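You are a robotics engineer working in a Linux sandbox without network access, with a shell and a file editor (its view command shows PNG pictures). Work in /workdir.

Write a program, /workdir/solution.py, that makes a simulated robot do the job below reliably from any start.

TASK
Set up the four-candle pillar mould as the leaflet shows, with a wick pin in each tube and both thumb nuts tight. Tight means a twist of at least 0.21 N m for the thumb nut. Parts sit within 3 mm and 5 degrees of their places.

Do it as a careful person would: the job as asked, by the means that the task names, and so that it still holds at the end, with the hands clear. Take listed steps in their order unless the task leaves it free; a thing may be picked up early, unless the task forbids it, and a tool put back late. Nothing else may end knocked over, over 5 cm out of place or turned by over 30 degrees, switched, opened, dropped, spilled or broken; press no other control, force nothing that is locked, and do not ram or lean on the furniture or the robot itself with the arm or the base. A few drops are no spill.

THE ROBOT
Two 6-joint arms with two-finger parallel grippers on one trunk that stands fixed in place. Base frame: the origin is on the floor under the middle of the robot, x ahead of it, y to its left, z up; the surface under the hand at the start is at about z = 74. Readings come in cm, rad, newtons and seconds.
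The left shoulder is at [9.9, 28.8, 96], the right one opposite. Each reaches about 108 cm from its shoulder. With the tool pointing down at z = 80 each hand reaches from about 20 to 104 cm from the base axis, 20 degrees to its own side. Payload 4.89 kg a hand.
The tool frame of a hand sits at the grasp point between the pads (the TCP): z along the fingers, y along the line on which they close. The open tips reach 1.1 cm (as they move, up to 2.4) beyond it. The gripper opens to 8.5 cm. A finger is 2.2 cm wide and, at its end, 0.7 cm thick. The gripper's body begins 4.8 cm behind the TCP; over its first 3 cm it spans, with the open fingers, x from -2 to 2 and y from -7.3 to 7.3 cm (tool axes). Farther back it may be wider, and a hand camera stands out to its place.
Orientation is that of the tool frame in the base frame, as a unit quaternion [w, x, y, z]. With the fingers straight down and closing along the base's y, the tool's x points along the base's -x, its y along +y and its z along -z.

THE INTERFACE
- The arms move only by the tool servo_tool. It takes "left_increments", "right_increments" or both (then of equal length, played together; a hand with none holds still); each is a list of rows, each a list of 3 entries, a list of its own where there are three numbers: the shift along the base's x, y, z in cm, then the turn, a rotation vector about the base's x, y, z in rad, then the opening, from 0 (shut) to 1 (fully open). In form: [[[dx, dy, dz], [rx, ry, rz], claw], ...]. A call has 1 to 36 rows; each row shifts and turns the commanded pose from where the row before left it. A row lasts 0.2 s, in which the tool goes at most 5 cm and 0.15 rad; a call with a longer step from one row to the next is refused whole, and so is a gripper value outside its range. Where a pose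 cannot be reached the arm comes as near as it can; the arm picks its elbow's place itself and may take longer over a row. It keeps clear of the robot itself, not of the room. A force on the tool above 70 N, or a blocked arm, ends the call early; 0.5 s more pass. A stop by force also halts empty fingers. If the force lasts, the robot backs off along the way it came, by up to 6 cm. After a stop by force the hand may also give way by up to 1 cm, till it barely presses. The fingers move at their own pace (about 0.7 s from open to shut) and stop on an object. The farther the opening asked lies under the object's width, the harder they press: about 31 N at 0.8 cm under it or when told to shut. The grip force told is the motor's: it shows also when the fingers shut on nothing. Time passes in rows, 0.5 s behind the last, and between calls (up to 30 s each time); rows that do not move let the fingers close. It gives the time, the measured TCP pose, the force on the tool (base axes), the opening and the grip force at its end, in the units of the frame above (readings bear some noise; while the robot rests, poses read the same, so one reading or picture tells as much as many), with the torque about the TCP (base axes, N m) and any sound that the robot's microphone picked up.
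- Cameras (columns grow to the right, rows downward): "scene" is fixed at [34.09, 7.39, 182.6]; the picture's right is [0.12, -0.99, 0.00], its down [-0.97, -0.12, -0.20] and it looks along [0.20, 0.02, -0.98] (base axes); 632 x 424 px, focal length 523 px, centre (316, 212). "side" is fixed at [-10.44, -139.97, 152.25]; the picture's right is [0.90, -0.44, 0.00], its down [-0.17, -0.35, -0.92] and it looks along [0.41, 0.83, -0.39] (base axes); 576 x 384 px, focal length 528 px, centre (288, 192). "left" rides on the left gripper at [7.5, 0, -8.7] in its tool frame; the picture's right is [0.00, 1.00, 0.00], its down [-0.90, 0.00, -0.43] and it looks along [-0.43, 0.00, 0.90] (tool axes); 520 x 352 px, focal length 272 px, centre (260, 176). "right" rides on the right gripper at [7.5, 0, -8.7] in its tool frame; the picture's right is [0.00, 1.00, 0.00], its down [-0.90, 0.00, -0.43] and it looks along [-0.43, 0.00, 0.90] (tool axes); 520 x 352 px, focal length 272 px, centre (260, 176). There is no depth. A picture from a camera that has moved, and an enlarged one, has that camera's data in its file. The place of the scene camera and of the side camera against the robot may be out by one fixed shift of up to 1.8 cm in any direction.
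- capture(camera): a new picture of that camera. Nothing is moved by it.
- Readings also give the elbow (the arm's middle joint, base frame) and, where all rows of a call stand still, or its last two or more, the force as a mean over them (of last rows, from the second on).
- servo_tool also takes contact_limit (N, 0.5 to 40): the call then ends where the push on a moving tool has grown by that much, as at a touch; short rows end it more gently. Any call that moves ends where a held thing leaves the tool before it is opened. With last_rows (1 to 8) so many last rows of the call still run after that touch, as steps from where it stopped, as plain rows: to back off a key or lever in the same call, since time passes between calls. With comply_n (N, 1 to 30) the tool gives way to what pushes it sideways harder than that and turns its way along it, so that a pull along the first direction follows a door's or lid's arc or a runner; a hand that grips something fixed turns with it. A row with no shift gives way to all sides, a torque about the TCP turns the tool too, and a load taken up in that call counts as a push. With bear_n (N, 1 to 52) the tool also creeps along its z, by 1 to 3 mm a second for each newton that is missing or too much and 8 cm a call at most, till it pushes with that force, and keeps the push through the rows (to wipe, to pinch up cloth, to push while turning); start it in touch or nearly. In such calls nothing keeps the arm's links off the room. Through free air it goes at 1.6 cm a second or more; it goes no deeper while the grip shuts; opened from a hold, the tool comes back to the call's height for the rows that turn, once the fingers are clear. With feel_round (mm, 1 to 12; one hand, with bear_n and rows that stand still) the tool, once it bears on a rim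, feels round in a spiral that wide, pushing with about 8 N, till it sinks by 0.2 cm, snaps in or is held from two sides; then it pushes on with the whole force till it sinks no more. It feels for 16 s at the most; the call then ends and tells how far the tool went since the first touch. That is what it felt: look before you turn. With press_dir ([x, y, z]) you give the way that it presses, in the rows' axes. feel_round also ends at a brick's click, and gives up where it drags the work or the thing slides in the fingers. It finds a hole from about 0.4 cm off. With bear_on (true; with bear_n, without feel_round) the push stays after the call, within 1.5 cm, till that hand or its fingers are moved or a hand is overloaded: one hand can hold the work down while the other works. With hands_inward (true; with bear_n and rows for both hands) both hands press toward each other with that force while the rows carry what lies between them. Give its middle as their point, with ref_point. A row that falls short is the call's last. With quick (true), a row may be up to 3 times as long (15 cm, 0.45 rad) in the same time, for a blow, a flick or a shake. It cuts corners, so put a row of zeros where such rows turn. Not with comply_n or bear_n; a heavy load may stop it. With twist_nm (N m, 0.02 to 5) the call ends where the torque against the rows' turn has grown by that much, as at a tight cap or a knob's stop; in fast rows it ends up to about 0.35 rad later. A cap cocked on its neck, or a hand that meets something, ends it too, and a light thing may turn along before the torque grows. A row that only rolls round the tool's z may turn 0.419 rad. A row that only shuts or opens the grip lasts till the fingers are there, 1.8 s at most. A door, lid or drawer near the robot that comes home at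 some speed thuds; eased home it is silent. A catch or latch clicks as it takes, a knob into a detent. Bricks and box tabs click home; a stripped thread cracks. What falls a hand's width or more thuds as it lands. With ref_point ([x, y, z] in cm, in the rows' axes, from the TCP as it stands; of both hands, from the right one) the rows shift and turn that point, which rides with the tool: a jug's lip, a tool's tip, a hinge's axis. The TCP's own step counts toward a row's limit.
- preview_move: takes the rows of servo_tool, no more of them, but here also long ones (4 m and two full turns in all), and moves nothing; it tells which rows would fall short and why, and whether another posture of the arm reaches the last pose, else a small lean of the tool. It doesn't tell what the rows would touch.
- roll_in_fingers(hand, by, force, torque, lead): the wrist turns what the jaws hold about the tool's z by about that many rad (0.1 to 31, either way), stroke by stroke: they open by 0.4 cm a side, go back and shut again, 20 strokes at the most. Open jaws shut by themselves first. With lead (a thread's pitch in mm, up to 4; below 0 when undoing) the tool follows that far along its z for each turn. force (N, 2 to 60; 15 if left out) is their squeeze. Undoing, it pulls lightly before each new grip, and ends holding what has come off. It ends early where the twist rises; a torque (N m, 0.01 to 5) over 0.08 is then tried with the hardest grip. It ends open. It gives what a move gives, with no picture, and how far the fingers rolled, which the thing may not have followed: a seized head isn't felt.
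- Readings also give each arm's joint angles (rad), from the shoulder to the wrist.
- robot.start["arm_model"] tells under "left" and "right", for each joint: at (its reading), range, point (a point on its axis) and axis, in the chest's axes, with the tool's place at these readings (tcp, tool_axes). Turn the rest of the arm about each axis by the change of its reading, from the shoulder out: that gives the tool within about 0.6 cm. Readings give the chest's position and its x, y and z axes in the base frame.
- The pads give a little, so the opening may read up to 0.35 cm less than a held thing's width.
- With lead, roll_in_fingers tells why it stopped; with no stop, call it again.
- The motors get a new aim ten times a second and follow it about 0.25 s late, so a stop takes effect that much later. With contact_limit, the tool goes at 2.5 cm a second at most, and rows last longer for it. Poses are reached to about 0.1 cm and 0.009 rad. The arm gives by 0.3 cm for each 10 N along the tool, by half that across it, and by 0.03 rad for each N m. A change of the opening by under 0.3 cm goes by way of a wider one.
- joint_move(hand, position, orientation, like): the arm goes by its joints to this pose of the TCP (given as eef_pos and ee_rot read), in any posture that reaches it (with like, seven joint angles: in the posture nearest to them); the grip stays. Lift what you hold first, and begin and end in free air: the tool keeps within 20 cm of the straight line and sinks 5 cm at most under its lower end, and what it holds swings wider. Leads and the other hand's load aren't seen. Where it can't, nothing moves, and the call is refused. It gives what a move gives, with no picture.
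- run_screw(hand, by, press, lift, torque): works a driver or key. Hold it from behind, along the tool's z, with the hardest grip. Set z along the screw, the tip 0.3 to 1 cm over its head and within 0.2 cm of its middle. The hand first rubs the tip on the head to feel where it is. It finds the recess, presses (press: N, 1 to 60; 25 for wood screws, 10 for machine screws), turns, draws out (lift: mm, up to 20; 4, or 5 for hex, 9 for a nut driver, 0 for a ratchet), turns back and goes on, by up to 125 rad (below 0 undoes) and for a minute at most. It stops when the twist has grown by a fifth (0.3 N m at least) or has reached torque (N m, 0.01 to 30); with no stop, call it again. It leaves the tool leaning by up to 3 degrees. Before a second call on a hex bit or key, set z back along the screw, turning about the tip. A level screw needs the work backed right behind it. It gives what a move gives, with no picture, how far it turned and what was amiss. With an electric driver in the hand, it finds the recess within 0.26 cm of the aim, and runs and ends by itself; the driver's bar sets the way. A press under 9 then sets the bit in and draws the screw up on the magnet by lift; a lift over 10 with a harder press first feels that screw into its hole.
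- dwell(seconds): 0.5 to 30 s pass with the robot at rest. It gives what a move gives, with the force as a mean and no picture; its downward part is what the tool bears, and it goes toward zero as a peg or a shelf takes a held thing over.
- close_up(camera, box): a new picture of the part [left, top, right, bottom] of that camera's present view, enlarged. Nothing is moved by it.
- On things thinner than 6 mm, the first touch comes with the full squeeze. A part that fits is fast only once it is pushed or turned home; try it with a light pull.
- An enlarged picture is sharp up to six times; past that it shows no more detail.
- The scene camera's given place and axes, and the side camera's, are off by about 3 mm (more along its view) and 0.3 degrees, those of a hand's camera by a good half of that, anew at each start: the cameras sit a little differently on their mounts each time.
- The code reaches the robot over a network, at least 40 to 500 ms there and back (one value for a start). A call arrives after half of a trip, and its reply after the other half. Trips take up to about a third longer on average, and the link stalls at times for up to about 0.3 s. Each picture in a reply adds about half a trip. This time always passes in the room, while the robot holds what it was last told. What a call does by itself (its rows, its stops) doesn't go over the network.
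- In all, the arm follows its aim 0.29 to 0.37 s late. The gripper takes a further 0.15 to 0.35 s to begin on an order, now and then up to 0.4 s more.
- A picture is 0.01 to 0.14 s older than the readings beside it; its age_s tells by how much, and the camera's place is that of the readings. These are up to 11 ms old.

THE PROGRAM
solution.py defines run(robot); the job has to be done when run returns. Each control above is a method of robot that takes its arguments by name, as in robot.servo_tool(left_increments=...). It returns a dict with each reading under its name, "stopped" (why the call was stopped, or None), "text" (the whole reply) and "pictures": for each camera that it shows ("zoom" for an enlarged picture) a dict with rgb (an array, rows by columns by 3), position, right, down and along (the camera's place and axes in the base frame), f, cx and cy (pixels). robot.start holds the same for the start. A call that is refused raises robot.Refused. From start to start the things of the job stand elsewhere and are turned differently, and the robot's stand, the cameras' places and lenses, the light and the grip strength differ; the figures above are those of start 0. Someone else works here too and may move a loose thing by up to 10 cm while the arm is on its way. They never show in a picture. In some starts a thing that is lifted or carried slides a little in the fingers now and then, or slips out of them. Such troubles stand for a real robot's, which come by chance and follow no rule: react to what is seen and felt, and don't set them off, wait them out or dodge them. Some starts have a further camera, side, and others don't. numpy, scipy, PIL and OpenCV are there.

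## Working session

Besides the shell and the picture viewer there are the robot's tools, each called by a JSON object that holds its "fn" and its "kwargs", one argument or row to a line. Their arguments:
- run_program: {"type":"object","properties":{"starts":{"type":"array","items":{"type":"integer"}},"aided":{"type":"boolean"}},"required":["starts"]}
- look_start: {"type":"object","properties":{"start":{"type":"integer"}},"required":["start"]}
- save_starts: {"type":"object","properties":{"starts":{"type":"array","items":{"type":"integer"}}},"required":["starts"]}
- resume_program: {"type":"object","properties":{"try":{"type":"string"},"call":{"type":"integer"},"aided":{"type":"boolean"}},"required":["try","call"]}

Start 0 reads:
t: 0.0
left_eef_pos: [65.98, 45.73, 107.54]
left_ee_rot: [0.0, 0.0, 1.0, 0.0]
left_ft_force: [-0.1, -0.1, -0.5]
left_wrist_torque: [0.02, 0.0, -0.01]
left_finger_gap: 8.51
left_grasp_force: 0.0
left_joint angles: [-0.288, 0.232, 0.0, 1.482, 1.714, 1.571, -0.288]
left_elbow: [15.55, 43.96, 137.12]
right_eef_pos: [55.78, -5.18, 107.74]
right_ee_rot: [0.0, 0.0, 1.0, 0.001]
right_ft_force: [0.2, 0.3, 0.0]
right_wrist_torque: [-0.03, -0.01, -0.01]
right_finger_gap: 8.51
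right_grasp_force: 0.0
right_joint angles: [0.419, 0.276, 0.0, 1.422, 1.698, 1.569, 0.419]
right_elbow: [16.23, -36.45, 136.8]
chest position: [0.0, 0.0, 96.01]
chest axes: [[1.0, -0.0002, 0.0], [0.0002, 1.0, 0.0], [0.0, 0.0, 1.0]]
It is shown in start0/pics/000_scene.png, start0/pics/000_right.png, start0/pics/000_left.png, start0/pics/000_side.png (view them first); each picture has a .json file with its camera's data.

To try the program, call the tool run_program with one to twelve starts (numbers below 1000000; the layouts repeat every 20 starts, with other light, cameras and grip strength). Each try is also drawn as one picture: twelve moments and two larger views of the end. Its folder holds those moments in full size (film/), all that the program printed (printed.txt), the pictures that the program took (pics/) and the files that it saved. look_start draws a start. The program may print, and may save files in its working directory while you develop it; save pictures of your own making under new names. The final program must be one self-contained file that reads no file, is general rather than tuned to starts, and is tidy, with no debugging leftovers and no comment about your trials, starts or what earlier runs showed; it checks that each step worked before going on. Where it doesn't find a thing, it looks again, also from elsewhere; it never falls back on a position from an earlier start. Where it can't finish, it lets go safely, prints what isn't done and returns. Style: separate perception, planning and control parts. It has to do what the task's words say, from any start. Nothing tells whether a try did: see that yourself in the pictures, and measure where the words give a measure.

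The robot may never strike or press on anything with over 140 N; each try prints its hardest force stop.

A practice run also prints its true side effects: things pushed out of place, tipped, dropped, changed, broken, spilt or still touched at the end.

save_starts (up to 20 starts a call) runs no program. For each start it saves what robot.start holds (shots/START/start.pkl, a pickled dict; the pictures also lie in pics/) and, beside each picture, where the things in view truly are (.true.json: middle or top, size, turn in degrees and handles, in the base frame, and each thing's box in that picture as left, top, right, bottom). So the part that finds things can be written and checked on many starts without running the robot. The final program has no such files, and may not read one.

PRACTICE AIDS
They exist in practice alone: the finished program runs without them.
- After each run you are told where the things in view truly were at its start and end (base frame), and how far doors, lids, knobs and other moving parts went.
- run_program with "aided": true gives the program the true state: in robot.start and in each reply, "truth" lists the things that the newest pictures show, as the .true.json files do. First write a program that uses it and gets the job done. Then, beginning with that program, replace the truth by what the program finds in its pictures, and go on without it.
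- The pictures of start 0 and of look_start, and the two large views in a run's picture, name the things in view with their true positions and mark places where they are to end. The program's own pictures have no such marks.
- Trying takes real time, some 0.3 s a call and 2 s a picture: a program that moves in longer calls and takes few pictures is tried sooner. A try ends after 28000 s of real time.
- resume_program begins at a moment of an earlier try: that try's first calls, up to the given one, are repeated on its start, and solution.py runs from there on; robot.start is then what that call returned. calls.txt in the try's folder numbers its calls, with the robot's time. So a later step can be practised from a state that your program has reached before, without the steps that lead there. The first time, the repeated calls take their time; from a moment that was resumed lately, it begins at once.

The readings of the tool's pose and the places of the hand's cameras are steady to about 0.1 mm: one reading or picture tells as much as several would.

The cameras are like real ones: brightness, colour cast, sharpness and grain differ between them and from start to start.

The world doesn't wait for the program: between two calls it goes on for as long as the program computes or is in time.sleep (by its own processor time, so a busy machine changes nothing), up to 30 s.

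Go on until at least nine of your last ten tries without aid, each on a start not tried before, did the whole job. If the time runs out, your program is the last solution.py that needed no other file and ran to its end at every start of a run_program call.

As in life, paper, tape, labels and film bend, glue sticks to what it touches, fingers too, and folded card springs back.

```bash
cd /workdir; ls -laR . | head -50; cat start0/pics/*.json; nproc; free -g; python3 -c "import numpy, scipy, cv2, PIL, sys; print(sys.version, numpy.__version__, scipy.__version__, cv2.__version__, PIL.__version__)"
```

```text
.:
total 16
drwxr-xr-x  4 agent agent 4096 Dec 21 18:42 .
drwxr-xr-x 22 root  root  4096 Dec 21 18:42 ..
drwxr-xr-x  2 agent agent 4096 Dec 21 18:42 pics
drwxr-xr-x  3 agent agent 4096 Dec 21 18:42 start0

./pics:
total 8
drwxr-xr-x 2 agent agent 4096 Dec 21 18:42 .
drwxr-xr-x 4 agent agent 4096 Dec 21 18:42 ..

./start0:
total 12
drwxr-xr-x 3 agent agent 4096 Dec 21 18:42 .
drwxr-xr-x 4 agent agent 4096 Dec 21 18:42 ..
drwxr-xr-x 2 agent agent 4096 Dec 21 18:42 pics

./start0/pics:
total 1136
drwxr-xr-x 2 agent agent   4096 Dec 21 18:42 .
drwxr-xr-x 3 agent agent   4096 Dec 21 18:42 ..
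-rw-r--r-- 1 agent agent    193 Jan  1  1970 000_left.json
-rw-r--r-- 1 agent agent 212421 Jan  1  1970 000_left.png
-rw-r--r-- 1 agent agent    193 Jan  1  1970 000_right.json
-rw-r--r-- 1 agent agent 250647 Jan  1  1970 000_right.png
-rw-r--r-- 1 agent agent    194 Jan  1  1970 000_scene.json
-rw-r--r-- 1 agent agent 355163 Jan  1  1970 000_scene.png
-rw-r--r-- 1 agent agent    197 Jan  1  1970 000_side.json
-rw-r--r-- 1 agent agent 312158 Jan  1  1970 000_side.png
{"position": [58.53, 45.75, 116.27], "right": [0.0001, 1.0, -0.0001], "down": [0.902, -0.0001, 0.4317], "along": [0.4317, -0.0001, -0.902], "f": 271.7, "cx": 260.0, "cy": 176.0, "age_s": 0.033}{"position": [48.36, -5.15, 116.46], "right": [0.0005, 1.0, 0.0011], "down": [0.9018, -0.0009, 0.4321], "along": [0.4321, 0.0008, -0.9018], "f": 271.7, "cx": 260.0, "cy": 176.0, "age_s": 0.039}{"position": [34.09, 7.39, 182.6], "right": [0.1175, -0.9931, 0.0], "down": [-0.9734, -0.1151, -0.1979], "along": [0.1965, 0.0232, -0.9802], "f": 523.0, "cx": 316.0, "cy": 212.0, "age_s": 0.016}{"position": [-10.44, -139.97, 152.25], "right": [0.8974, -0.4412, 0.0], "down": [-0.1702, -0.3462, -0.9226], "along": [0.407, 0.828, -0.3857], "f": 527.5, "cx": 288.0, "cy": 192.0, "age_s": 0.019}2
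               total        used        free      shared  buff/cache   available
Mem:               3           0           3           0           0           3
Swap:              0           0           0
3.13.15 (main, Aug  5 2026, 12:25:43) [GCC 15.3.0] 2.3.5 1.16.1 4.12.0 12.3.0
```

View /workdir/start0/pics/000_scene.png

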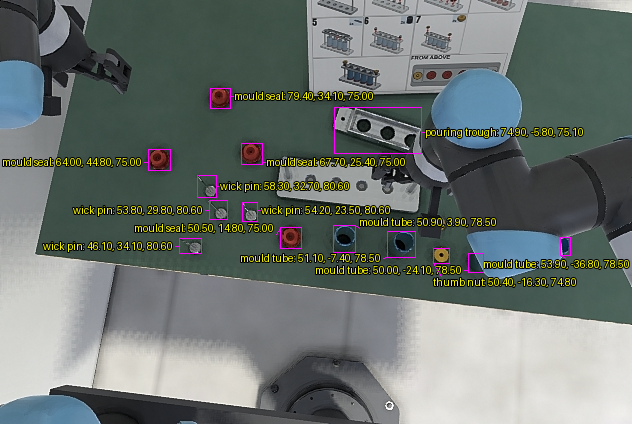

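View /workdir/start0/pics/000_right.png

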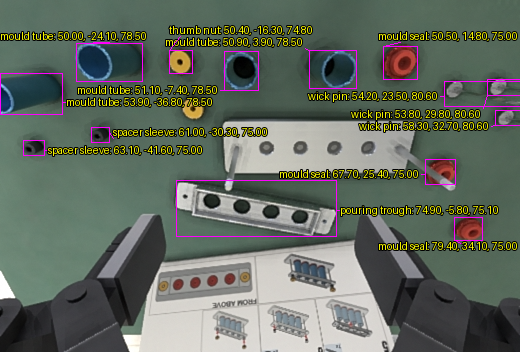

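View /workdir/start0/pics/000_left.png

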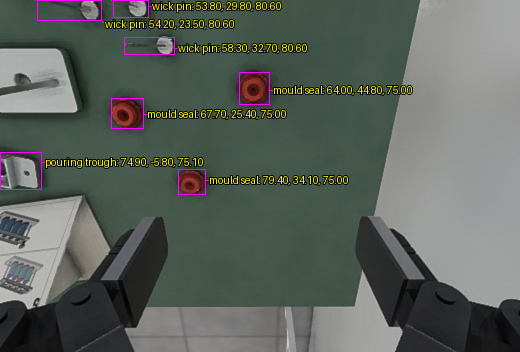

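View /workdir/start0/pics/000_side.png

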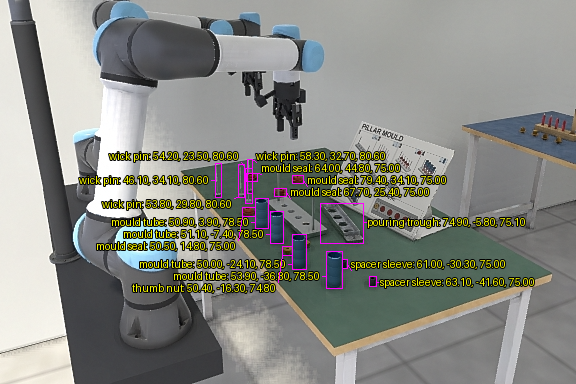

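{"fn": "save_starts", "kwargs": {
  "starts": [0,1,2,3,4,5,6,7,8,9,10,11,12,13,14,15,16,17,18,19]
}}

```text
shots/0: start.pkl, pics/000_scene.true.json, pics/000_right.true.json, pics/000_left.true.json, pics/000_side.true.json
shots/1: start.pkl, pics/000_scene.true.json, pics/000_right.true.json, pics/000_left.true.json, pics/000_side.true.json
shots/2: start.pkl, pics/000_scene.true.json, pics/000_right.true.json, pics/000_left.true.json, pics/000_side.true.json
shots/3: start.pkl, pics/000_scene.true.json, pics/000_right.true.json, pics/000_left.true.json, pics/000_side.true.json
shots/4: start.pkl, pics/000_scene.true.json, pics/000_right.true.json, pics/000_left.true.json, pics/000_side.true.json
shots/5: start.pkl, pics/000_scene.true.json, pics/000_right.true.json, pics/000_left.true.json, pics/000_side.true.json
shots/6: start.pkl, pics/000_scene.true.json, pics/000_right.true.json, pics/000_left.true.json, pics/000_side.true.json
shots/7: start.pkl, pics/000_scene.true.json, pics/000_right.true.json, pics/000_left.true.json, pics/000_side.true.json
shots/8: start.pkl, pics/000_scene.true.json, pics/000_right.true.json, pics/000_left.true.json, pics/000_side.true.json
shots/9: start.pkl, pics/000_scene.true.json, pics/000_right.true.json, pics/000_left.true.json, pics/000_side.true.json
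shots/10: start.pkl, pics/000_scene.true.json, pics/000_right.true.json, pics/000_left.true.json, pics/000_side.true.json
shots/11: start.pkl, pics/000_scene.true.json, pics/000_right.true.json, pics/000_left.true.json, pics/000_side.true.json
shots/12: start.pkl, pics/000_scene.true.json, pics/000_right.true.json, pics/000_left.true.json, pics/000_side.true.json
shots/13: start.pkl, pics/000_scene.true.json, pics/000_right.true.json, pics/000_left.true.json, pics/000_side.true.json
shots/14: start.pkl, pics/000_scene.true.json, pics/000_right.true.json, pics/000_left.true.json, pics/000_side.true.json
shots/15: start.pkl, pics/000_scene.true.json, pics/000_right.true.json, pics/000_left.true.json, pics/000_side.true.json
shots/16: start.pkl, pics/000_scene.true.json, pics/000_right.true.json, pics/000_left.true.json, pics/000_side.true.json
shots/17: start.pkl, pics/000_scene.true.json, pics/000_right.true.json, pics/000_left.true.json, pics/000_side.true.json
shots/18: start.pkl, pics/000_scene.true.json, pics/000_right.true.json, pics/000_left.true.json, pics/000_side.true.json
shots/19: start.pkl, pics/000_scene.true.json, pics/000_right.true.json, pics/000_left.true.json, pics/000_side.true.json
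```

```bash
cd /workdir; ls -R shots | head -40; cat shots/0/pics/*scene*.true.json
```

```text
shots:
0
1
10
11
12
13
14
15
16
17
18
19
2
3
4
5
6
7
8
9

shots/0:
pics
start.pkl

shots/0/pics:
000_left.json
000_left.png
000_left.true.json
000_right.json
000_right.png
000_right.true.json
000_scene.json
000_scene.png
000_scene.true.json
000_side.json
000_side.png
000_side.true.json

{"time_s": 0.0, "things": [{"name": "wick pin", "centre": [46.1, 34.1, 80.6], "size": [2.2, 2.2, 13.2], "yaw": -97.0, "tilt": 0, "foot_top_z": [74.0, 87.2], "box": [179, 238, 201, 253]}, {"name": "mould seal", "centre": [67.7, 25.4, 75.0], "size": [4.4, 4.4, 2.0], "yaw": -130.0, "tilt": 0, "foot_top_z": [74.0, 76.0], "box": [241, 143, 262, 164]}, {"name": "mould tube", "centre": [50.9, 3.9, 78.5], "size": [4.0, 4.0, 9.0], "yaw": -105.0, "tilt": 0, "foot_top_z": [74.0, 83.0], "box": [333, 225, 355, 252]}, {"name": "wick pin", "centre": [53.8, 29.8, 80.6], "size": [2.2, 2.2, 13.2], "yaw": -86.0, "tilt": 0, "foot_top_z": [74.0, 87.2], "box": [209, 200, 227, 219]}, {"name": "mould seal", "centre": [64.0, 44.8, 75.0], "size": [4.4, 4.4, 2.0], "yaw": -116.0, "tilt": 0, "foot_top_z": [74.0, 76.0], "box": [148, 149, 170, 170]}, {"name": "mould tube", "centre": [51.1, -7.4, 78.5], "size": [4.0, 4.0, 9.0], "yaw": -176.0, "tilt": 0, "foot_top_z": [74.0, 83.0], "box": [387, 231, 415, 257]}, {"name": "wick pin", "centre": [58.3, 32.7, 80.6], "size": [2.2, 2.2, 13.2], "yaw": -76.0, "tilt": 0, "foot_top_z": [74.0, 87.2], "box": [197, 175, 216, 197]}, {"name": "mould seal", "centre": [50.5, 14.8, 75.0], "size": [4.4, 4.4, 2.0], "yaw": 167.0, "tilt": 0, "foot_top_z": [74.0, 76.0], "box": [280, 227, 301, 248]}, {"name": "mould tube", "centre": [53.9, -36.8, 78.5], "size": [4.0, 4.0, 9.0], "yaw": -24.0, "tilt":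 0, "foot_top_z": [74.0, 83.0], "box": [560, 237, 570, 255]}, {"name": "wick pin", "centre": [54.2, 23.5, 80.6], "size": [2.2, 2.2, 13.2], "yaw": -106.0, "tilt": 0, "foot_top_z": [74.0, 87.2], "box": [242, 202, 257, 221]}, {"name": "mould seal", "centre": [79.4, 34.1, 75.0], "size": [4.4, 4.4, 2.0], "yaw": -16.0, "tilt": 0, "foot_top_z": [74.0, 76.0], "box": [210, 88, 230, 108]}, {"name": "mould tube", "centre": [50.0, -24.1, 78.5], "size": [4.0, 4.0, 9.0], "yaw": -130.0, "tilt": 0, "foot_top_z": [74.0, 83.0], "box": [468, 253, 483, 272]}, {"name": "pouring trough", "centre": [74.9, -5.8, 75.1], "size": [28.6, 5.4, 2.2], "yaw": -102.0, "tilt": 0, "foot_top_z": [74.0, 76.2], "box": [334, 107, 421, 153]}, {"name": "spacer sleeve", "centre": [61.0, -30.3, 75.0], "size": [1.9, 1.9, 2.0], "yaw": 26.0, "tilt": 0, "foot_top_z": [74.0, 76.0]}, {"name": "spacer sleeve", "centre": [63.1, -41.6, 75.0], "size": [1.9, 1.9, 2.0], "yaw": 20.0, "tilt": 0, "foot_top_z": [74.0, 76.0]}, {"name": "thumb nut", "centre": [50.4, -16.3, 74.8], "size": [3.0, 3.0, 1.6], "yaw": 101.0, "tilt": 0, "foot_top_z": [74.0, 75.6], "box": [433, 248, 449, 263]}]}
```

```bash
cd /workdir; cat > /tmp/a.py <<'E'
import json,pickle,glob
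import numpy as np
d=pickle.load(open('shots/0/start.pkl','rb'))
for k,v in d.items():
    if k!='pictures': print(k, repr(v)[:1800])
for s in range(20):
    seen={}
    for f in sorted(glob.glob(f'shots/{s}/pics/*.true.json')):
        for t in json.load(open(f))['things']:
            seen[(t['name'],tuple(t['centre']))]=t
    d=pickle.load(open(f'shots/{s}/start.pkl','rb'))
    print('---',s, d['left_eef_pos'], d['right_eef_pos'], list(d['pictures']), d['pictures']['scene']['position'], d['pictures']['scene']['f'], d['pictures']['left']['f'])
    by={}
    for (n,c),t in seen.items(): by.setdefault(n,[]).append(t)
    for n,l in sorted(by.items()):
        print('  ',n,l[0]['size'],l[0]['foot_top_z'],[(t['centre'][0],t['centre'][1]) +((t['yaw'],) if 'trough' in n or 'base' in n else ()) for t in l])
E
python3 /tmp/a.py
```

```text
stopped None
text 't: 0.0\nleft_eef_pos: [65.98, 45.73, 107.54]\nleft_ee_rot: [0.0, 0.0, 1.0, 0.0]\nleft_ft_force: [-0.1, -0.1, -0.5]\nleft_wrist_torque: [0.02, 0.0, -0.01]\nleft_finger_gap: 8.51\nleft_grasp_force: 0.0\nleft_joint angles: [-0.288, 0.232, 0.0, 1.482, 1.714, 1.571, -0.288]\nleft_elbow: [15.55, 43.96, 137.12]\nright_eef_pos: [55.78, -5.18, 107.74]\nright_ee_rot: [0.0, 0.0, 1.0, 0.001]\nright_ft_force: [0.2, 0.3, 0.0]\nright_wrist_torque: [-0.03, -0.01, -0.01]\nright_finger_gap: 8.51\nright_grasp_force: 0.0\nright_joint angles: [0.419, 0.276, 0.0, 1.422, 1.698, 1.569, 0.419]\nright_elbow: [16.23, -36.45, 136.8]\nchest position: [0.0, 0.0, 96.01]\nchest axes: [[1.0, -0.0002, 0.0], [0.0002, 1.0, 0.0], [0.0, 0.0, 1.0]]'
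t 0.0
left_eef_pos [65.98, 45.73, 107.54]
left_ee_rot [0.0, 0.0, 1.0, 0.0]
left_ft_force [-0.1, -0.1, -0.5]
left_wrist_torque [0.02, 0.0, -0.01]
left_finger_gap 8.51
left_grasp_force 0.0
left_joint angles [-0.288, 0.232, 0.0, 1.482, 1.714, 1.571, -0.288]
left_elbow [15.55, 43.96, 137.12]
right_eef_pos [55.78, -5.18, 107.74]
right_ee_rot [0.0, 0.0, 1.0, 0.001]
right_ft_force [0.2, 0.3, 0.0]
right_wrist_torque [-0.03, -0.01, -0.01]
right_finger_gap 8.51
right_grasp_force 0.0
right_joint angles [0.419, 0.276, 0.0, 1.422, 1.698, 1.569, 0.419]
right_elbow [16.23, -36.45, 136.8]
chest position [0.0, 0.0, 96.01]
chest axes [[1.0, -0.0002, 0.0], [0.0002, 1.0, 0.0], [0.0, 0.0, 1.0]]
arm_model {'left': {'at': [-0.28746, 0.23213, 0.0, 1.48248, 1.71479, 1.5708, -0.28763], 'range': [[-2.96706, 2.96706], [-1.65806, 1.95477], [0.0, 0.0], [0.03491, 2.86234], [-1.15192, 4.76475], [-2.96706, 2.96706], [-3.05433, 3.05433]], 'point': [[6.0, 42.0, 0.0], [9.91, 28.77, 0.0], [9.91, 28.77, 0.0], [15.58, 44.1, 41.36], [52.78, 55.1, 35.74], [56.38, 42.92, 35.74], [65.97, 45.76, 25.74]], 'axis': [[0.0, 0.0, -1.0], [-0.2835, 0.959, 0.0], [0.0, 0.0, 0.0], [-0.2835, 0.959, 0.0], [0.2835, -0.959, 0.0], [0.959, 0.2835, 0.0001], [-0.0001, 0.0, 1.0]], 'slides': [False, False, False, False, False, False, False], 'tcp': [65.97, 45.76, 11.54], 'tool_axes': [[-1.0, 0.0002, -0.0001], [0.0002, 1.0, 0.0], [0.0001, 0.0, -1.0]]}, 'right': {'at': [0.41836, 0.27559, 0.0, 1.42227, 1.69873, 1.56992, 0.41905], 'range': [[-2.96706, 2.96706], [-1.65806, 1.95477], [0.0, 0.0], [0.03491, 2.86234], [-1.15192, 4.76475], [-2.96706, 2.96706], [-3.05433, 3.05433]], 'point': [[6.0, -42.0, 0.0], [0.39, -29.39, 0.0], [0.39, -29.39, 0.0], [16.28, -36.66, 40.9], [51.81, -20.86, 35.93], [46.65, -9.26, 35.93], [55.79, -5.19, 25.94]],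 'axis': [[0.0, 0.0, 1.0], [-0.4063, 0.9137, 0.0], [0.0, 0.0, 0.0], [-0.4063, 0.9137, 0.0], [0.4063, -0.9137, 0.0], [-0.9137, -0.4063, -0.0009], [0.0005, 0.0012, -1.0]], 'slides': [False, False, False, False, False, False, False], 'tcp': [55.8, -5.17, 11.74], 'tool_axes': [[-1.0, 0.0006, -0.0005], [0.0006, 1.0, 0.0012], [0.0005, 0.0012, -1.0]]}}
--- 0 [65.98, 45.73, 107.54] [55.78, -5.18, 107.74] ['scene', 'right', 'left', 'side'] [ 34.09   7.39 182.6 ] 523.0 271.7
   mould seal [4.4, 4.4, 2.0] [74.0, 76.0] [(67.7, 25.4), (64.0, 44.8), (50.5, 14.8), (79.4, 34.1)]
   mould tube [4.0, 4.0, 9.0] [74.0, 83.0] [(50.9, 3.9), (51.1, -7.4), (53.9, -36.8), (50.0, -24.1)]
   pouring trough [28.6, 5.4, 2.2] [74.0, 76.2] [(74.9, -5.8, -102.0)]
   spacer sleeve [1.9, 1.9, 2.0] [74.0, 76.0] [(61.0, -30.3), (63.1, -41.6)]
   thumb nut [3.0, 3.0, 1.6] [74.0, 75.6] [(50.4, -16.3)]
   wick pin [2.2, 2.2, 13.2] [74.0, 87.2] [(46.1, 34.1), (53.8, 29.8), (58.3, 32.7), (54.2, 23.5)]
--- 1 [65.49, 36.96, 107.46] [66.12, -20.3, 101.92] ['scene', 'right', 'left', 'side'] [ 49.17  12.87 180.09] 455.3 271.7
   mould seal [4.4, 4.4, 2.0] [74.0, 76.0] [(70.5, 28.9), (80.7, 42.6), (79.9, 24.1), (54.9, -5.8)]
   mould tube [4.0, 4.0, 9.0] [74.0, 83.0] [(86.9, -6.7), (79.3, -28.3), (56.9, -16.4), (68.7, -31.9)]
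   pouring trough [28.6, 5.4, 2.2] [74.0, 76.2] [(78.4, 0.7, -85.0)]
   spacer sleeve [1.9, 1.9, 2.0] [74.0, 76.0] [(52.2, 15.3), (65.5, -20.6)]
   thumb nut [3.0, 3.0, 1.6] [74.0, 75.6] [(48.2, -29.9)]
   wick pin [2.2, 2.2, 13.2] [74.0, 87.2] [(63.0, 27.5), (62.1, 23.0), (62.4, 18.5), (59.0, 5.0)]
--- 2 [68.69, 38.81, 99.74] [58.63, -20.78, 103.9] ['scene', 'right', 'left', 'side'] [ 51.56  30.95 174.72] 439.7 271.7
   mould seal [4.4, 4.4, 2.0] [74.0, 76.0] [(55.4, 30.5), (65.2, 31.9), (89.0, 21.2), (69.2, 10.0)]
   mould tube [4.0, 4.0, 9.0] [74.0, 83.0] [(78.2, -42.7), (56.7, -15.1), (72.9, -31.6), (52.7, -40.3)]
   pouring trough [28.6, 5.4, 2.2] [74.0, 76.2] [(81.9, -19.8, 89.0)]
   spacer sleeve [1.9, 1.9, 2.0] [74.0, 76.0] [(70.4, -43.0), (63.0, -34.8)]
   thumb nut [3.0, 3.0, 1.6] [74.0, 75.6] [(53.7, -1.5)]
   wick pin [2.2, 2.2, 13.2] [74.0, 87.2] [(64.8, 15.9), (57.6, 20.3), (57.0, 13.8), (59.1, 5.8)]
--- 3 [58.99, 30.23, 100.19] [54.53, -12.93, 107.91] ['scene', 'right', 'left', 'side'] [ 22.41  -1.6  178.77] 467.9 271.7
   mould seal [4.4, 4.4, 2.0] [74.0, 76.0] [(73.0, 38.5), (64.0, 20.9), (84.6, 16.9), (53.5, 8.0)]
   mould tube [4.0, 4.0, 9.0] [74.0, 83.0] [(55.6, -7.1), (52.8, -36.4), (57.7, -24.2), (81.5, -24.6)]
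   pouring trough [28.6, 5.4, 2.2] [74.0, 76.2] [(81.7, -3.9, -72.0)]
   spacer sleeve [1.9, 1.9, 2.0] [74.0, 76.0] [(69.2, -32.8), (51.7, -49.0)]
   thumb nut [3.0, 3.0, 1.6] [74.0, 75.6] [(50.4, -20.2)]
   wick pin [2.2, 2.2, 13.2] [74.0, 87.2] [(50.5, 28.0), (49.7, 22.7), (60.0, 14.5), (60.1, 3.4)]
--- 4 [66.75, 27.54, 106.72] [54.19, -14.35, 100.82] ['scene', 'right', 'left', 'side'] [ 44.45 -22.58 184.45] 495.2 271.7
   mould seal [4.4, 4.4, 2.0] [74.0, 76.0] [(71.3, 33.5), (61.6, 8.2), (58.6, 39.1), (76.9, 18.6)]
   mould tube [4.0, 4.0, 9.0] [74.0, 83.0] [(62.4, -31.8), (83.6, -40.9), (58.5, -53.0), (88.2, -25.1)]
   pouring trough [28.6, 5.4, 2.2] [74.0, 76.2] [(88.0, -3.6, 92.0)]
   spacer sleeve [1.9, 1.9, 2.0] [74.0, 76.0] [(62.4, -13.7), (61.3, -0.7)]
   thumb nut [3.0, 3.0, 1.6] [74.0, 75.6] [(59.2, -22.2)]
   wick pin [2.2, 2.2, 13.2] [74.0, 87.2] [(65.9, 25.8), (54.8, 15.1), (62.9, 16.0), (68.1, 12.8)]
--- 5 [46.88, 38.78, 106.25] [55.55, -7.52, 107.64] ['scene', 'right', 'left', 'side'] [ 51.95  27.61 175.53] 421.2 271.7
   mould seal [4.4, 4.4, 2.0] [74.0, 76.0] [(53.2, 9.9), (64.0, 9.8), (89.8, 31.8), (90.7, 22.3)]
   mould tube [4.0, 4.0, 9.0] [74.0, 83.0] [(61.6, -7.4), (61.2, -0.2), (66.5, -20.3), (71.9, -37.1)]
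   pouring trough [28.6, 5.4, 2.2] [74.0, 76.2] [(86.6, 3.2, 93.0)]
   spacer sleeve [1.9, 1.9, 2.0] [74.0, 76.0] [(60.7, -30.0), (75.8, -21.9)]
   thumb nut [3.0, 3.0, 1.6] [74.0, 75.6] [(63.7, -14.3)]
   wick pin [2.2, 2.2, 13.2] [74.0, 87.2] [(69.3, 37.1), (68.9, 27.8), (70.6, 32.6), (57.2, 18.1)]
--- 6 [55.91, 28.79, 104.05] [58.59, -23.43, 98.71] ['scene', 'right', 'left', 'side'] [ 42.78 -12.17 185.37] 517.8 271.7
   mould seal [4.4, 4.4, 2.0] [74.0, 76.0] [(74.0, 20.3), (64.7, 25.6), (60.3, 38.5), (49.6, 7.7)]
   mould tube [4.0, 4.0, 9.0] [74.0, 83.0] [(59.9, -25.6), (57.1, -4.5), (68.5, -30.2), (62.9, -53.0)]
   pouring trough [28.6, 5.4, 2.2] [74.0, 76.2] [(81.8, -9.1, 104.0)]
   spacer sleeve [1.9, 1.9, 2.0] [74.0, 76.0] [(50.4, -20.6), (56.0, 8.0)]
   thumb nut [3.0, 3.0, 1.6] [74.0, 75.6] [(54.9, -13.1)]
   wick pin [2.2, 2.2, 13.2] [74.0, 87.2] [(57.3, 30.1), (61.8, 12.6), (52.6, 20.8), (55.8, 14.3)]
--- 7 [54.18, 27.05, 105.89] [54.14, -14.49, 102.6] ['scene', 'right', 'left', 'side'] [ 78.7   -6.99 182.21] 391.0 271.7
   mould seal [4.4, 4.4, 2.0] [74.0, 76.0] [(78.2, 34.8), (71.4, 18.3), (51.2, 12.5), (56.0, -0.2)]
   mould tube [4.0, 4.0, 9.0] [74.0, 83.0] [(87.1, -30.3), (53.0, -24.0), (72.8, -39.1), (63.5, -25.8)]
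   pouring trough [28.6, 5.4, 2.2] [74.0, 76.2] [(82.0, -9.6, -109.0)]
   spacer sleeve [1.9, 1.9, 2.0] [74.0, 76.0] [(51.7, -14.5), (53.3, -33.9)]
   thumb nut [3.0, 3.0, 1.6] [74.0, 75.6] [(54.4, -7.2)]
   wick pin [2.2, 2.2, 13.2] [74.0, 87.2] [(58.2, 32.4), (54.3, 22.4), (59.9, 22.8), (59.9, 15.0)]
--- 8 [53.08, 18.03, 106.5] [55.4, -24.33, 107.84] ['scene', 'right', 'left', 'side'] [ 51.99 -18.58 188.  ] 445.5 271.7
   mould seal [4.4, 4.4, 2.0] [74.0, 76.0] [(75.1, 14.3), (56.6, -14.0), (87.4, -3.6), (75.0, 23.6)]
   mould tube [4.0, 4.0, 9.0] [74.0, 83.0] [(80.8, -54.1), (55.5, -34.6), (71.7, -40.9), (84.9, -47.4)]
   pouring trough [28.6, 5.4, 2.2] [74.0, 76.2] [(86.7, -22.7, 69.0)]
   spacer sleeve [1.9, 1.9, 2.0] [74.0, 76.0] [(64.3, -49.0), (79.0, -60.6)]
   thumb nut [3.0, 3.0, 1.6] [74.0, 75.6] [(64.5, -22.1)]
   wick pin [2.2, 2.2, 13.2] [74.0, 87.2] [(60.3, 22.9), (68.4, 1.9), (64.7, 9.0), (56.1, -4.2)]
--- 9 [63.06, 39.02, 108.31] [55.54, -7.52, 104.99] ['scene', 'right', 'left', 'side'] [ 50.48  21.47 178.54] 370.6 271.7
   mould seal [4.4, 4.4, 2.0] [74.0, 76.0] [(52.1, 35.4), (52.1, -0.9), (53.8, 19.7), (58.8, 43.2)]
   mould tube [4.0, 4.0, 9.0] [74.0, 83.0] [(52.3, -12.4), (77.4, -22.4), (53.7, -20.1), (74.4, -35.0)]
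   pouring trough [28.6, 5.4, 2.2] [74.0, 76.2] [(83.6, 4.6, -78.0)]
   spacer sleeve [1.9, 1.9, 2.0] [74.0, 76.0] [(70.5, -21.5), (59.7, -14.1)]
   thumb nut [3.0, 3.0, 1.6] [74.0, 75.6] [(80.7, -15.7)]
   wick pin [2.2, 2.2, 13.2] [74.0, 87.2] [(61.5, 26.0), (58.8, 35.9), (56.5, 26.9), (60.2, 9.3)]
--- 10 [62.17, 45.22, 103.64] [58.09, -14.45, 105.2] ['scene', 'right', 'left', 'side'] [ 33.78  26.66 180.77] 490.0 271.7
   mould seal [4.4, 4.4, 2.0] [74.0, 76.0] [(77.4, 27.1), (47.4, 36.0), (78.3, 47.4), (69.1, 27.1)]
   mould tube [4.0, 4.0, 9.0] [74.0, 83.0] [(77.2, -16.6), (49.4, -4.5), (50.3, -13.9), (52.9, -32.4)]
   pouring trough [28.6, 5.4, 2.2] [74.0, 76.2] [(76.3, 3.3, -89.0)]
   spacer sleeve [1.9, 1.9, 2.0] [74.0, 76.0] [(46.1, 3.9), (53.1, -23.9)]
   thumb nut [3.0, 3.0, 1.6] [74.0, 75.6] [(77.5, -29.4)]
   wick pin [2.2, 2.2, 13.2] [74.0, 87.2] [(57.9, 29.1), (59.7, 24.7), (46.0, 17.1), (52.8, 20.3)]
--- 11 [63.48, 27.36, 100.81] [60.65, -27.0, 108.72] ['scene', 'right', 'left', 'side'] [ 52.97 -31.75 183.7 ] 435.7 271.7
   mould seal [4.4, 4.4, 2.0] [74.0, 76.0] [(83.2, 15.6), (58.3, 15.1), (70.6, 20.7), (61.3, -18.2)]
   mould tube [4.0, 4.0, 9.0] [74.0, 83.0] [(69.7, -52.1), (71.0, -35.4), (84.9, -31.7), (80.9, -44.7)]
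   pouring trough [28.6, 5.4, 2.2] [74.0, 76.2] [(87.1, -8.5, 98.0)]
   spacer sleeve [1.9, 1.9, 2.0] [74.0, 76.0] [(93.3, -25.7), (61.6, -7.8)]
   thumb nut [3.0, 3.0, 1.6] [74.0, 75.6] [(61.1, -38.0)]
   wick pin [2.2, 2.2, 13.2] [74.0, 87.2] [(62.9, 25.9), (71.8, 10.2), (65.2, 11.6), (62.4, 5.4)]
--- 12 [59.44, 25.2, 108.03] [62.82, -22.25, 101.98] ['scene', 'right', 'left', 'side'] [ 34.36   4.55 175.86] 515.7 271.7
   mould seal [4.4, 4.4, 2.0] [74.0, 76.0] [(60.5, 41.9), (56.7, 2.8), (57.2, 18.2), (81.4, 38.0)]
   mould tube [4.0, 4.0, 9.0] [74.0, 83.0] [(61.9, -18.6), (64.2, -34.7), (80.3, -26.1), (88.1, -36.3)]
   pouring trough [28.6, 5.4, 2.2] [74.0, 76.2] [(89.2, -4.7, -94.0)]
   spacer sleeve [1.9, 1.9, 2.0] [74.0, 76.0] [(63.8, -8.1), (65.3, -1.3)]
   thumb nut [3.0, 3.0, 1.6] [74.0, 75.6] [(56.7, -36.4)]
   wick pin [2.2, 2.2, 13.2] [74.0, 87.2] [(65.7, 29.4), (73.2, 12.0), (55.3, 10.9), (69.7, 18.8)]
--- 13 [70.21, 35.33, 101.3] [64.1, -22.67, 106.06] ['scene', 'right', 'left', 'side'] [ 42.19  10.08 177.9 ] 374.9 271.7
   mould seal [4.4, 4.4, 2.0] [74.0, 76.0] [(52.9, -13.5), (73.8, 13.8), (54.0, 32.8), (54.1, 12.1)]
   mould tube [4.0, 4.0, 9.0] [74.0, 83.0] [(65.8, -31.7), (52.7, -31.0), (84.4, -34.5), (87.7, -8.3)]
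   pouring trough [28.6, 5.4, 2.2] [74.0, 76.2] [(79.4, -10.0, -94.0)]
   spacer sleeve [1.9, 1.9, 2.0] [74.0, 76.0] [(63.6, -37.9), (76.2, -32.6)]
   thumb nut [3.0, 3.0, 1.6] [74.0, 75.6] [(56.1, -21.4)]
   wick pin [2.2, 2.2, 13.2] [74.0, 87.2] [(56.6, 25.8), (63.1, 10.3), (63.0, 18.2), (52.9, 5.7)]
--- 14 [54.16, 30.33, 98.96] [55.06, -10.37, 108.65] ['scene', 'right', 'left', 'side'] [ 28.12  11.07 174.62] 424.1 271.7
   mould seal [4.4, 4.4, 2.0] [74.0, 76.0] [(72.0, 18.3), (46.4, 10.2), (46.5, 21.2), (69.6, 39.9)]
   mould tube [4.0, 4.0, 9.0] [74.0, 83.0] [(61.7, -36.2), (51.8, -20.9), (60.0, -29.3), (82.8, -21.9)]
   pouring trough [28.6, 5.4, 2.2] [74.0, 76.2] [(73.6, -4.1, -93.0)]
   spacer sleeve [1.9, 1.9, 2.0] [74.0, 76.0] [(75.8, -22.6), (52.5, 1.9)]
   thumb nut [3.0, 3.0, 1.6] [74.0, 75.6] [(50.1, -3.4)]
   wick pin [2.2, 2.2, 13.2] [74.0, 87.2] [(53.0, 35.1), (62.7, 23.0), (55.4, 20.3), (54.6, 10.3)]
--- 15 [62.61, 37.05, 106.48] [61.36, -22.99, 101.31] ['scene', 'right', 'left', 'side'] [ 48.91  25.13 182.64] 401.5 271.7
   mould seal [4.4, 4.4, 2.0] [74.0, 76.0] [(61.7, 7.0), (73.5, 14.0), (84.6, 39.4), (57.7, -0.4)]
   mould tube [4.0, 4.0, 9.0] [74.0, 83.0] [(56.5, -19.2), (64.1, -37.2), (69.9, -27.7), (82.9, -37.3)]
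   pouring trough [28.6, 5.4, 2.2] [74.0, 76.2] [(84.4, 1.9, -87.0)]
   spacer sleeve [1.9, 1.9, 2.0] [74.0, 76.0] [(80.5, -29.3), (56.4, -33.3)]
   thumb nut [3.0, 3.0, 1.6] [74.0, 75.6] [(63.9, -7.8)]
   wick pin [2.2, 2.2, 13.2] [74.0, 87.2] [(65.0, 31.8), (54.2, 14.4), (70.9, 20.1), (55.7, 5.4)]
--- 16 [59.92, 38.66, 102.01] [55.12, -10.33, 100.25] ['scene', 'right', 'left', 'side'] [ 24.95 -28.11 212.16] 582.5 271.7
   mould seal [4.4, 4.4, 2.0] [74.0, 76.0] [(52.0, 15.8), (85.0, 30.0), (59.1, 37.8), (73.6, 18.0)]
   mould tube [4.0, 4.0, 9.0] [74.0, 83.0] [(56.6, -48.2), (92.5, -27.0), (58.3, 3.2), (70.7, -48.9)]
   pouring trough [28.6, 5.4, 2.2] [74.0, 76.2] [(82.9, 5.9, 95.0)]
   spacer sleeve [1.9, 1.9, 2.0] [74.0, 76.0] [(90.6, -6.3), (75.2, -33.9)]
   thumb nut [3.0, 3.0, 1.6] [74.0, 75.6] [(50.0, -40.0)]
   wick pin [2.2, 2.2, 13.2] [74.0, 87.2] [(54.5, 29.2), (62.4, 25.3), (58.5, 18.8), (67.0, 19.0)]
--- 17 [56.48, 24.78, 108.43] [51.32, -22.55, 100.2] ['scene', 'right', 'left', 'side'] [ 47.83  -2.3  184.9 ] 518.6 271.7
   mould seal [4.4, 4.4, 2.0] [74.0, 76.0] [(78.5, 40.0), (52.7, 3.2), (58.2, 35.3), (86.3, 3.4)]
   mould tube [4.0, 4.0, 9.0] [74.0, 83.0] [(60.2, -24.3), (62.3, -32.9), (88.5, -15.7), (49.3, -18.7)]
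   pouring trough [28.6, 5.4, 2.2] [74.0, 76.2] [(77.8, 1.6, -94.0)]
   spacer sleeve [1.9, 1.9, 2.0] [74.0, 76.0] [(54.2, -5.1), (80.1, -20.0)]
   thumb nut [3.0, 3.0, 1.6] [74.0, 75.6] [(76.0, -41.1)]
   wick pin [2.2, 2.2, 13.2] [74.0, 87.2] [(51.4, 34.2), (60.8, 21.2), (56.9, 10.3), (60.7, 4.3)]
--- 18 [68.25, 39.39, 104.78] [55.43, -8.25, 100.49] ['scene', 'right', 'left', 'side'] [ 89.88   7.44 178.58] 510.2 271.7
   mould seal [4.4, 4.4, 2.0] [74.0, 76.0] [(63.3, 22.4), (78.1, 43.2), (51.1, 24.0), (85.0, -1.6)]
   mould tube [4.0, 4.0, 9.0] [74.0, 83.0] [(79.0, -35.2), (53.6, -18.9), (62.2, -23.3), (83.6, -15.4)]
   pouring trough [28.6, 5.4, 2.2] [74.0, 76.2] [(84.9, 20.0, 82.0)]
   spacer sleeve [1.9, 1.9, 2.0] [74.0, 76.0] [(56.3, -25.0), (58.2, -8.3)]
   thumb nut [3.0, 3.0, 1.6] [74.0, 75.6] [(67.6, -33.5)]
   wick pin [2.2, 2.2, 13.2] [74.0, 87.2] [(59.2, 38.0), (63.7, 35.2), (53.0, 10.0), (59.1, 13.6)]
--- 19 [66.76, 42.92, 101.85] [57.32, -24.07, 103.36] ['scene', 'right', 'left', 'side'] [4.4360e+01 6.0000e-02 1.8729e+02] 464.9 271.7
   mould seal [4.4, 4.4, 2.0] [74.0, 76.0] [(83.9, 28.0), (58.1, -16.1), (75.0, 17.4), (63.6, 42.5)]
   mould tube [4.0, 4.0, 9.0] [74.0, 83.0] [(86.2, -35.8), (62.6, -27.1), (73.5, -34.9), (61.4, -53.8)]
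   pouring trough [28.6, 5.4, 2.2] [74.0, 76.2] [(81.9, -7.6, -102.0)]
   spacer sleeve [1.9, 1.9, 2.0] [74.0, 76.0] [(54.7, -28.8), (54.8, 6.0)]
   thumb nut [3.0, 3.0, 1.6] [74.0, 75.6] [(76.7, -26.4)]
   wick pin [2.2, 2.2, 13.2] [74.0, 87.2] [(67.0, 23.3), (62.0, 24.7), (66.7, 18.1), (57.2, 15.5)]
```

```bash
cd /workdir; mkdir -p dev; cat > /tmp/b.py <<'E'
from PIL import Image
import glob
for cam,(w,h) in {'scene':(632,424)}.items():
  for part in range(2):
    M=Image.new('RGB',(w*3,h*4))
    for i,s in enumerate(range(part*10,part*10+10)):
        im=Image.open(f'shots/{s}/pics/000_{cam}.png'); print(im.size)
        M.paste(im,((i%3)*w,(i//3)*h))
    M.save(f'dev/m_{cam}{part}.png')
E
python3 /tmp/b.py
```

```text
(632, 424)
(632, 424)
(632, 424)
(632, 424)
(632, 424)
(632, 424)
(632, 424)
(632, 424)
(632, 424)
(632, 424)
(632, 424)
(632, 424)
(632, 424)
(632, 424)
(632, 424)
(632, 424)
(632, 424)
(632, 424)
(632, 424)
(632, 424)
```

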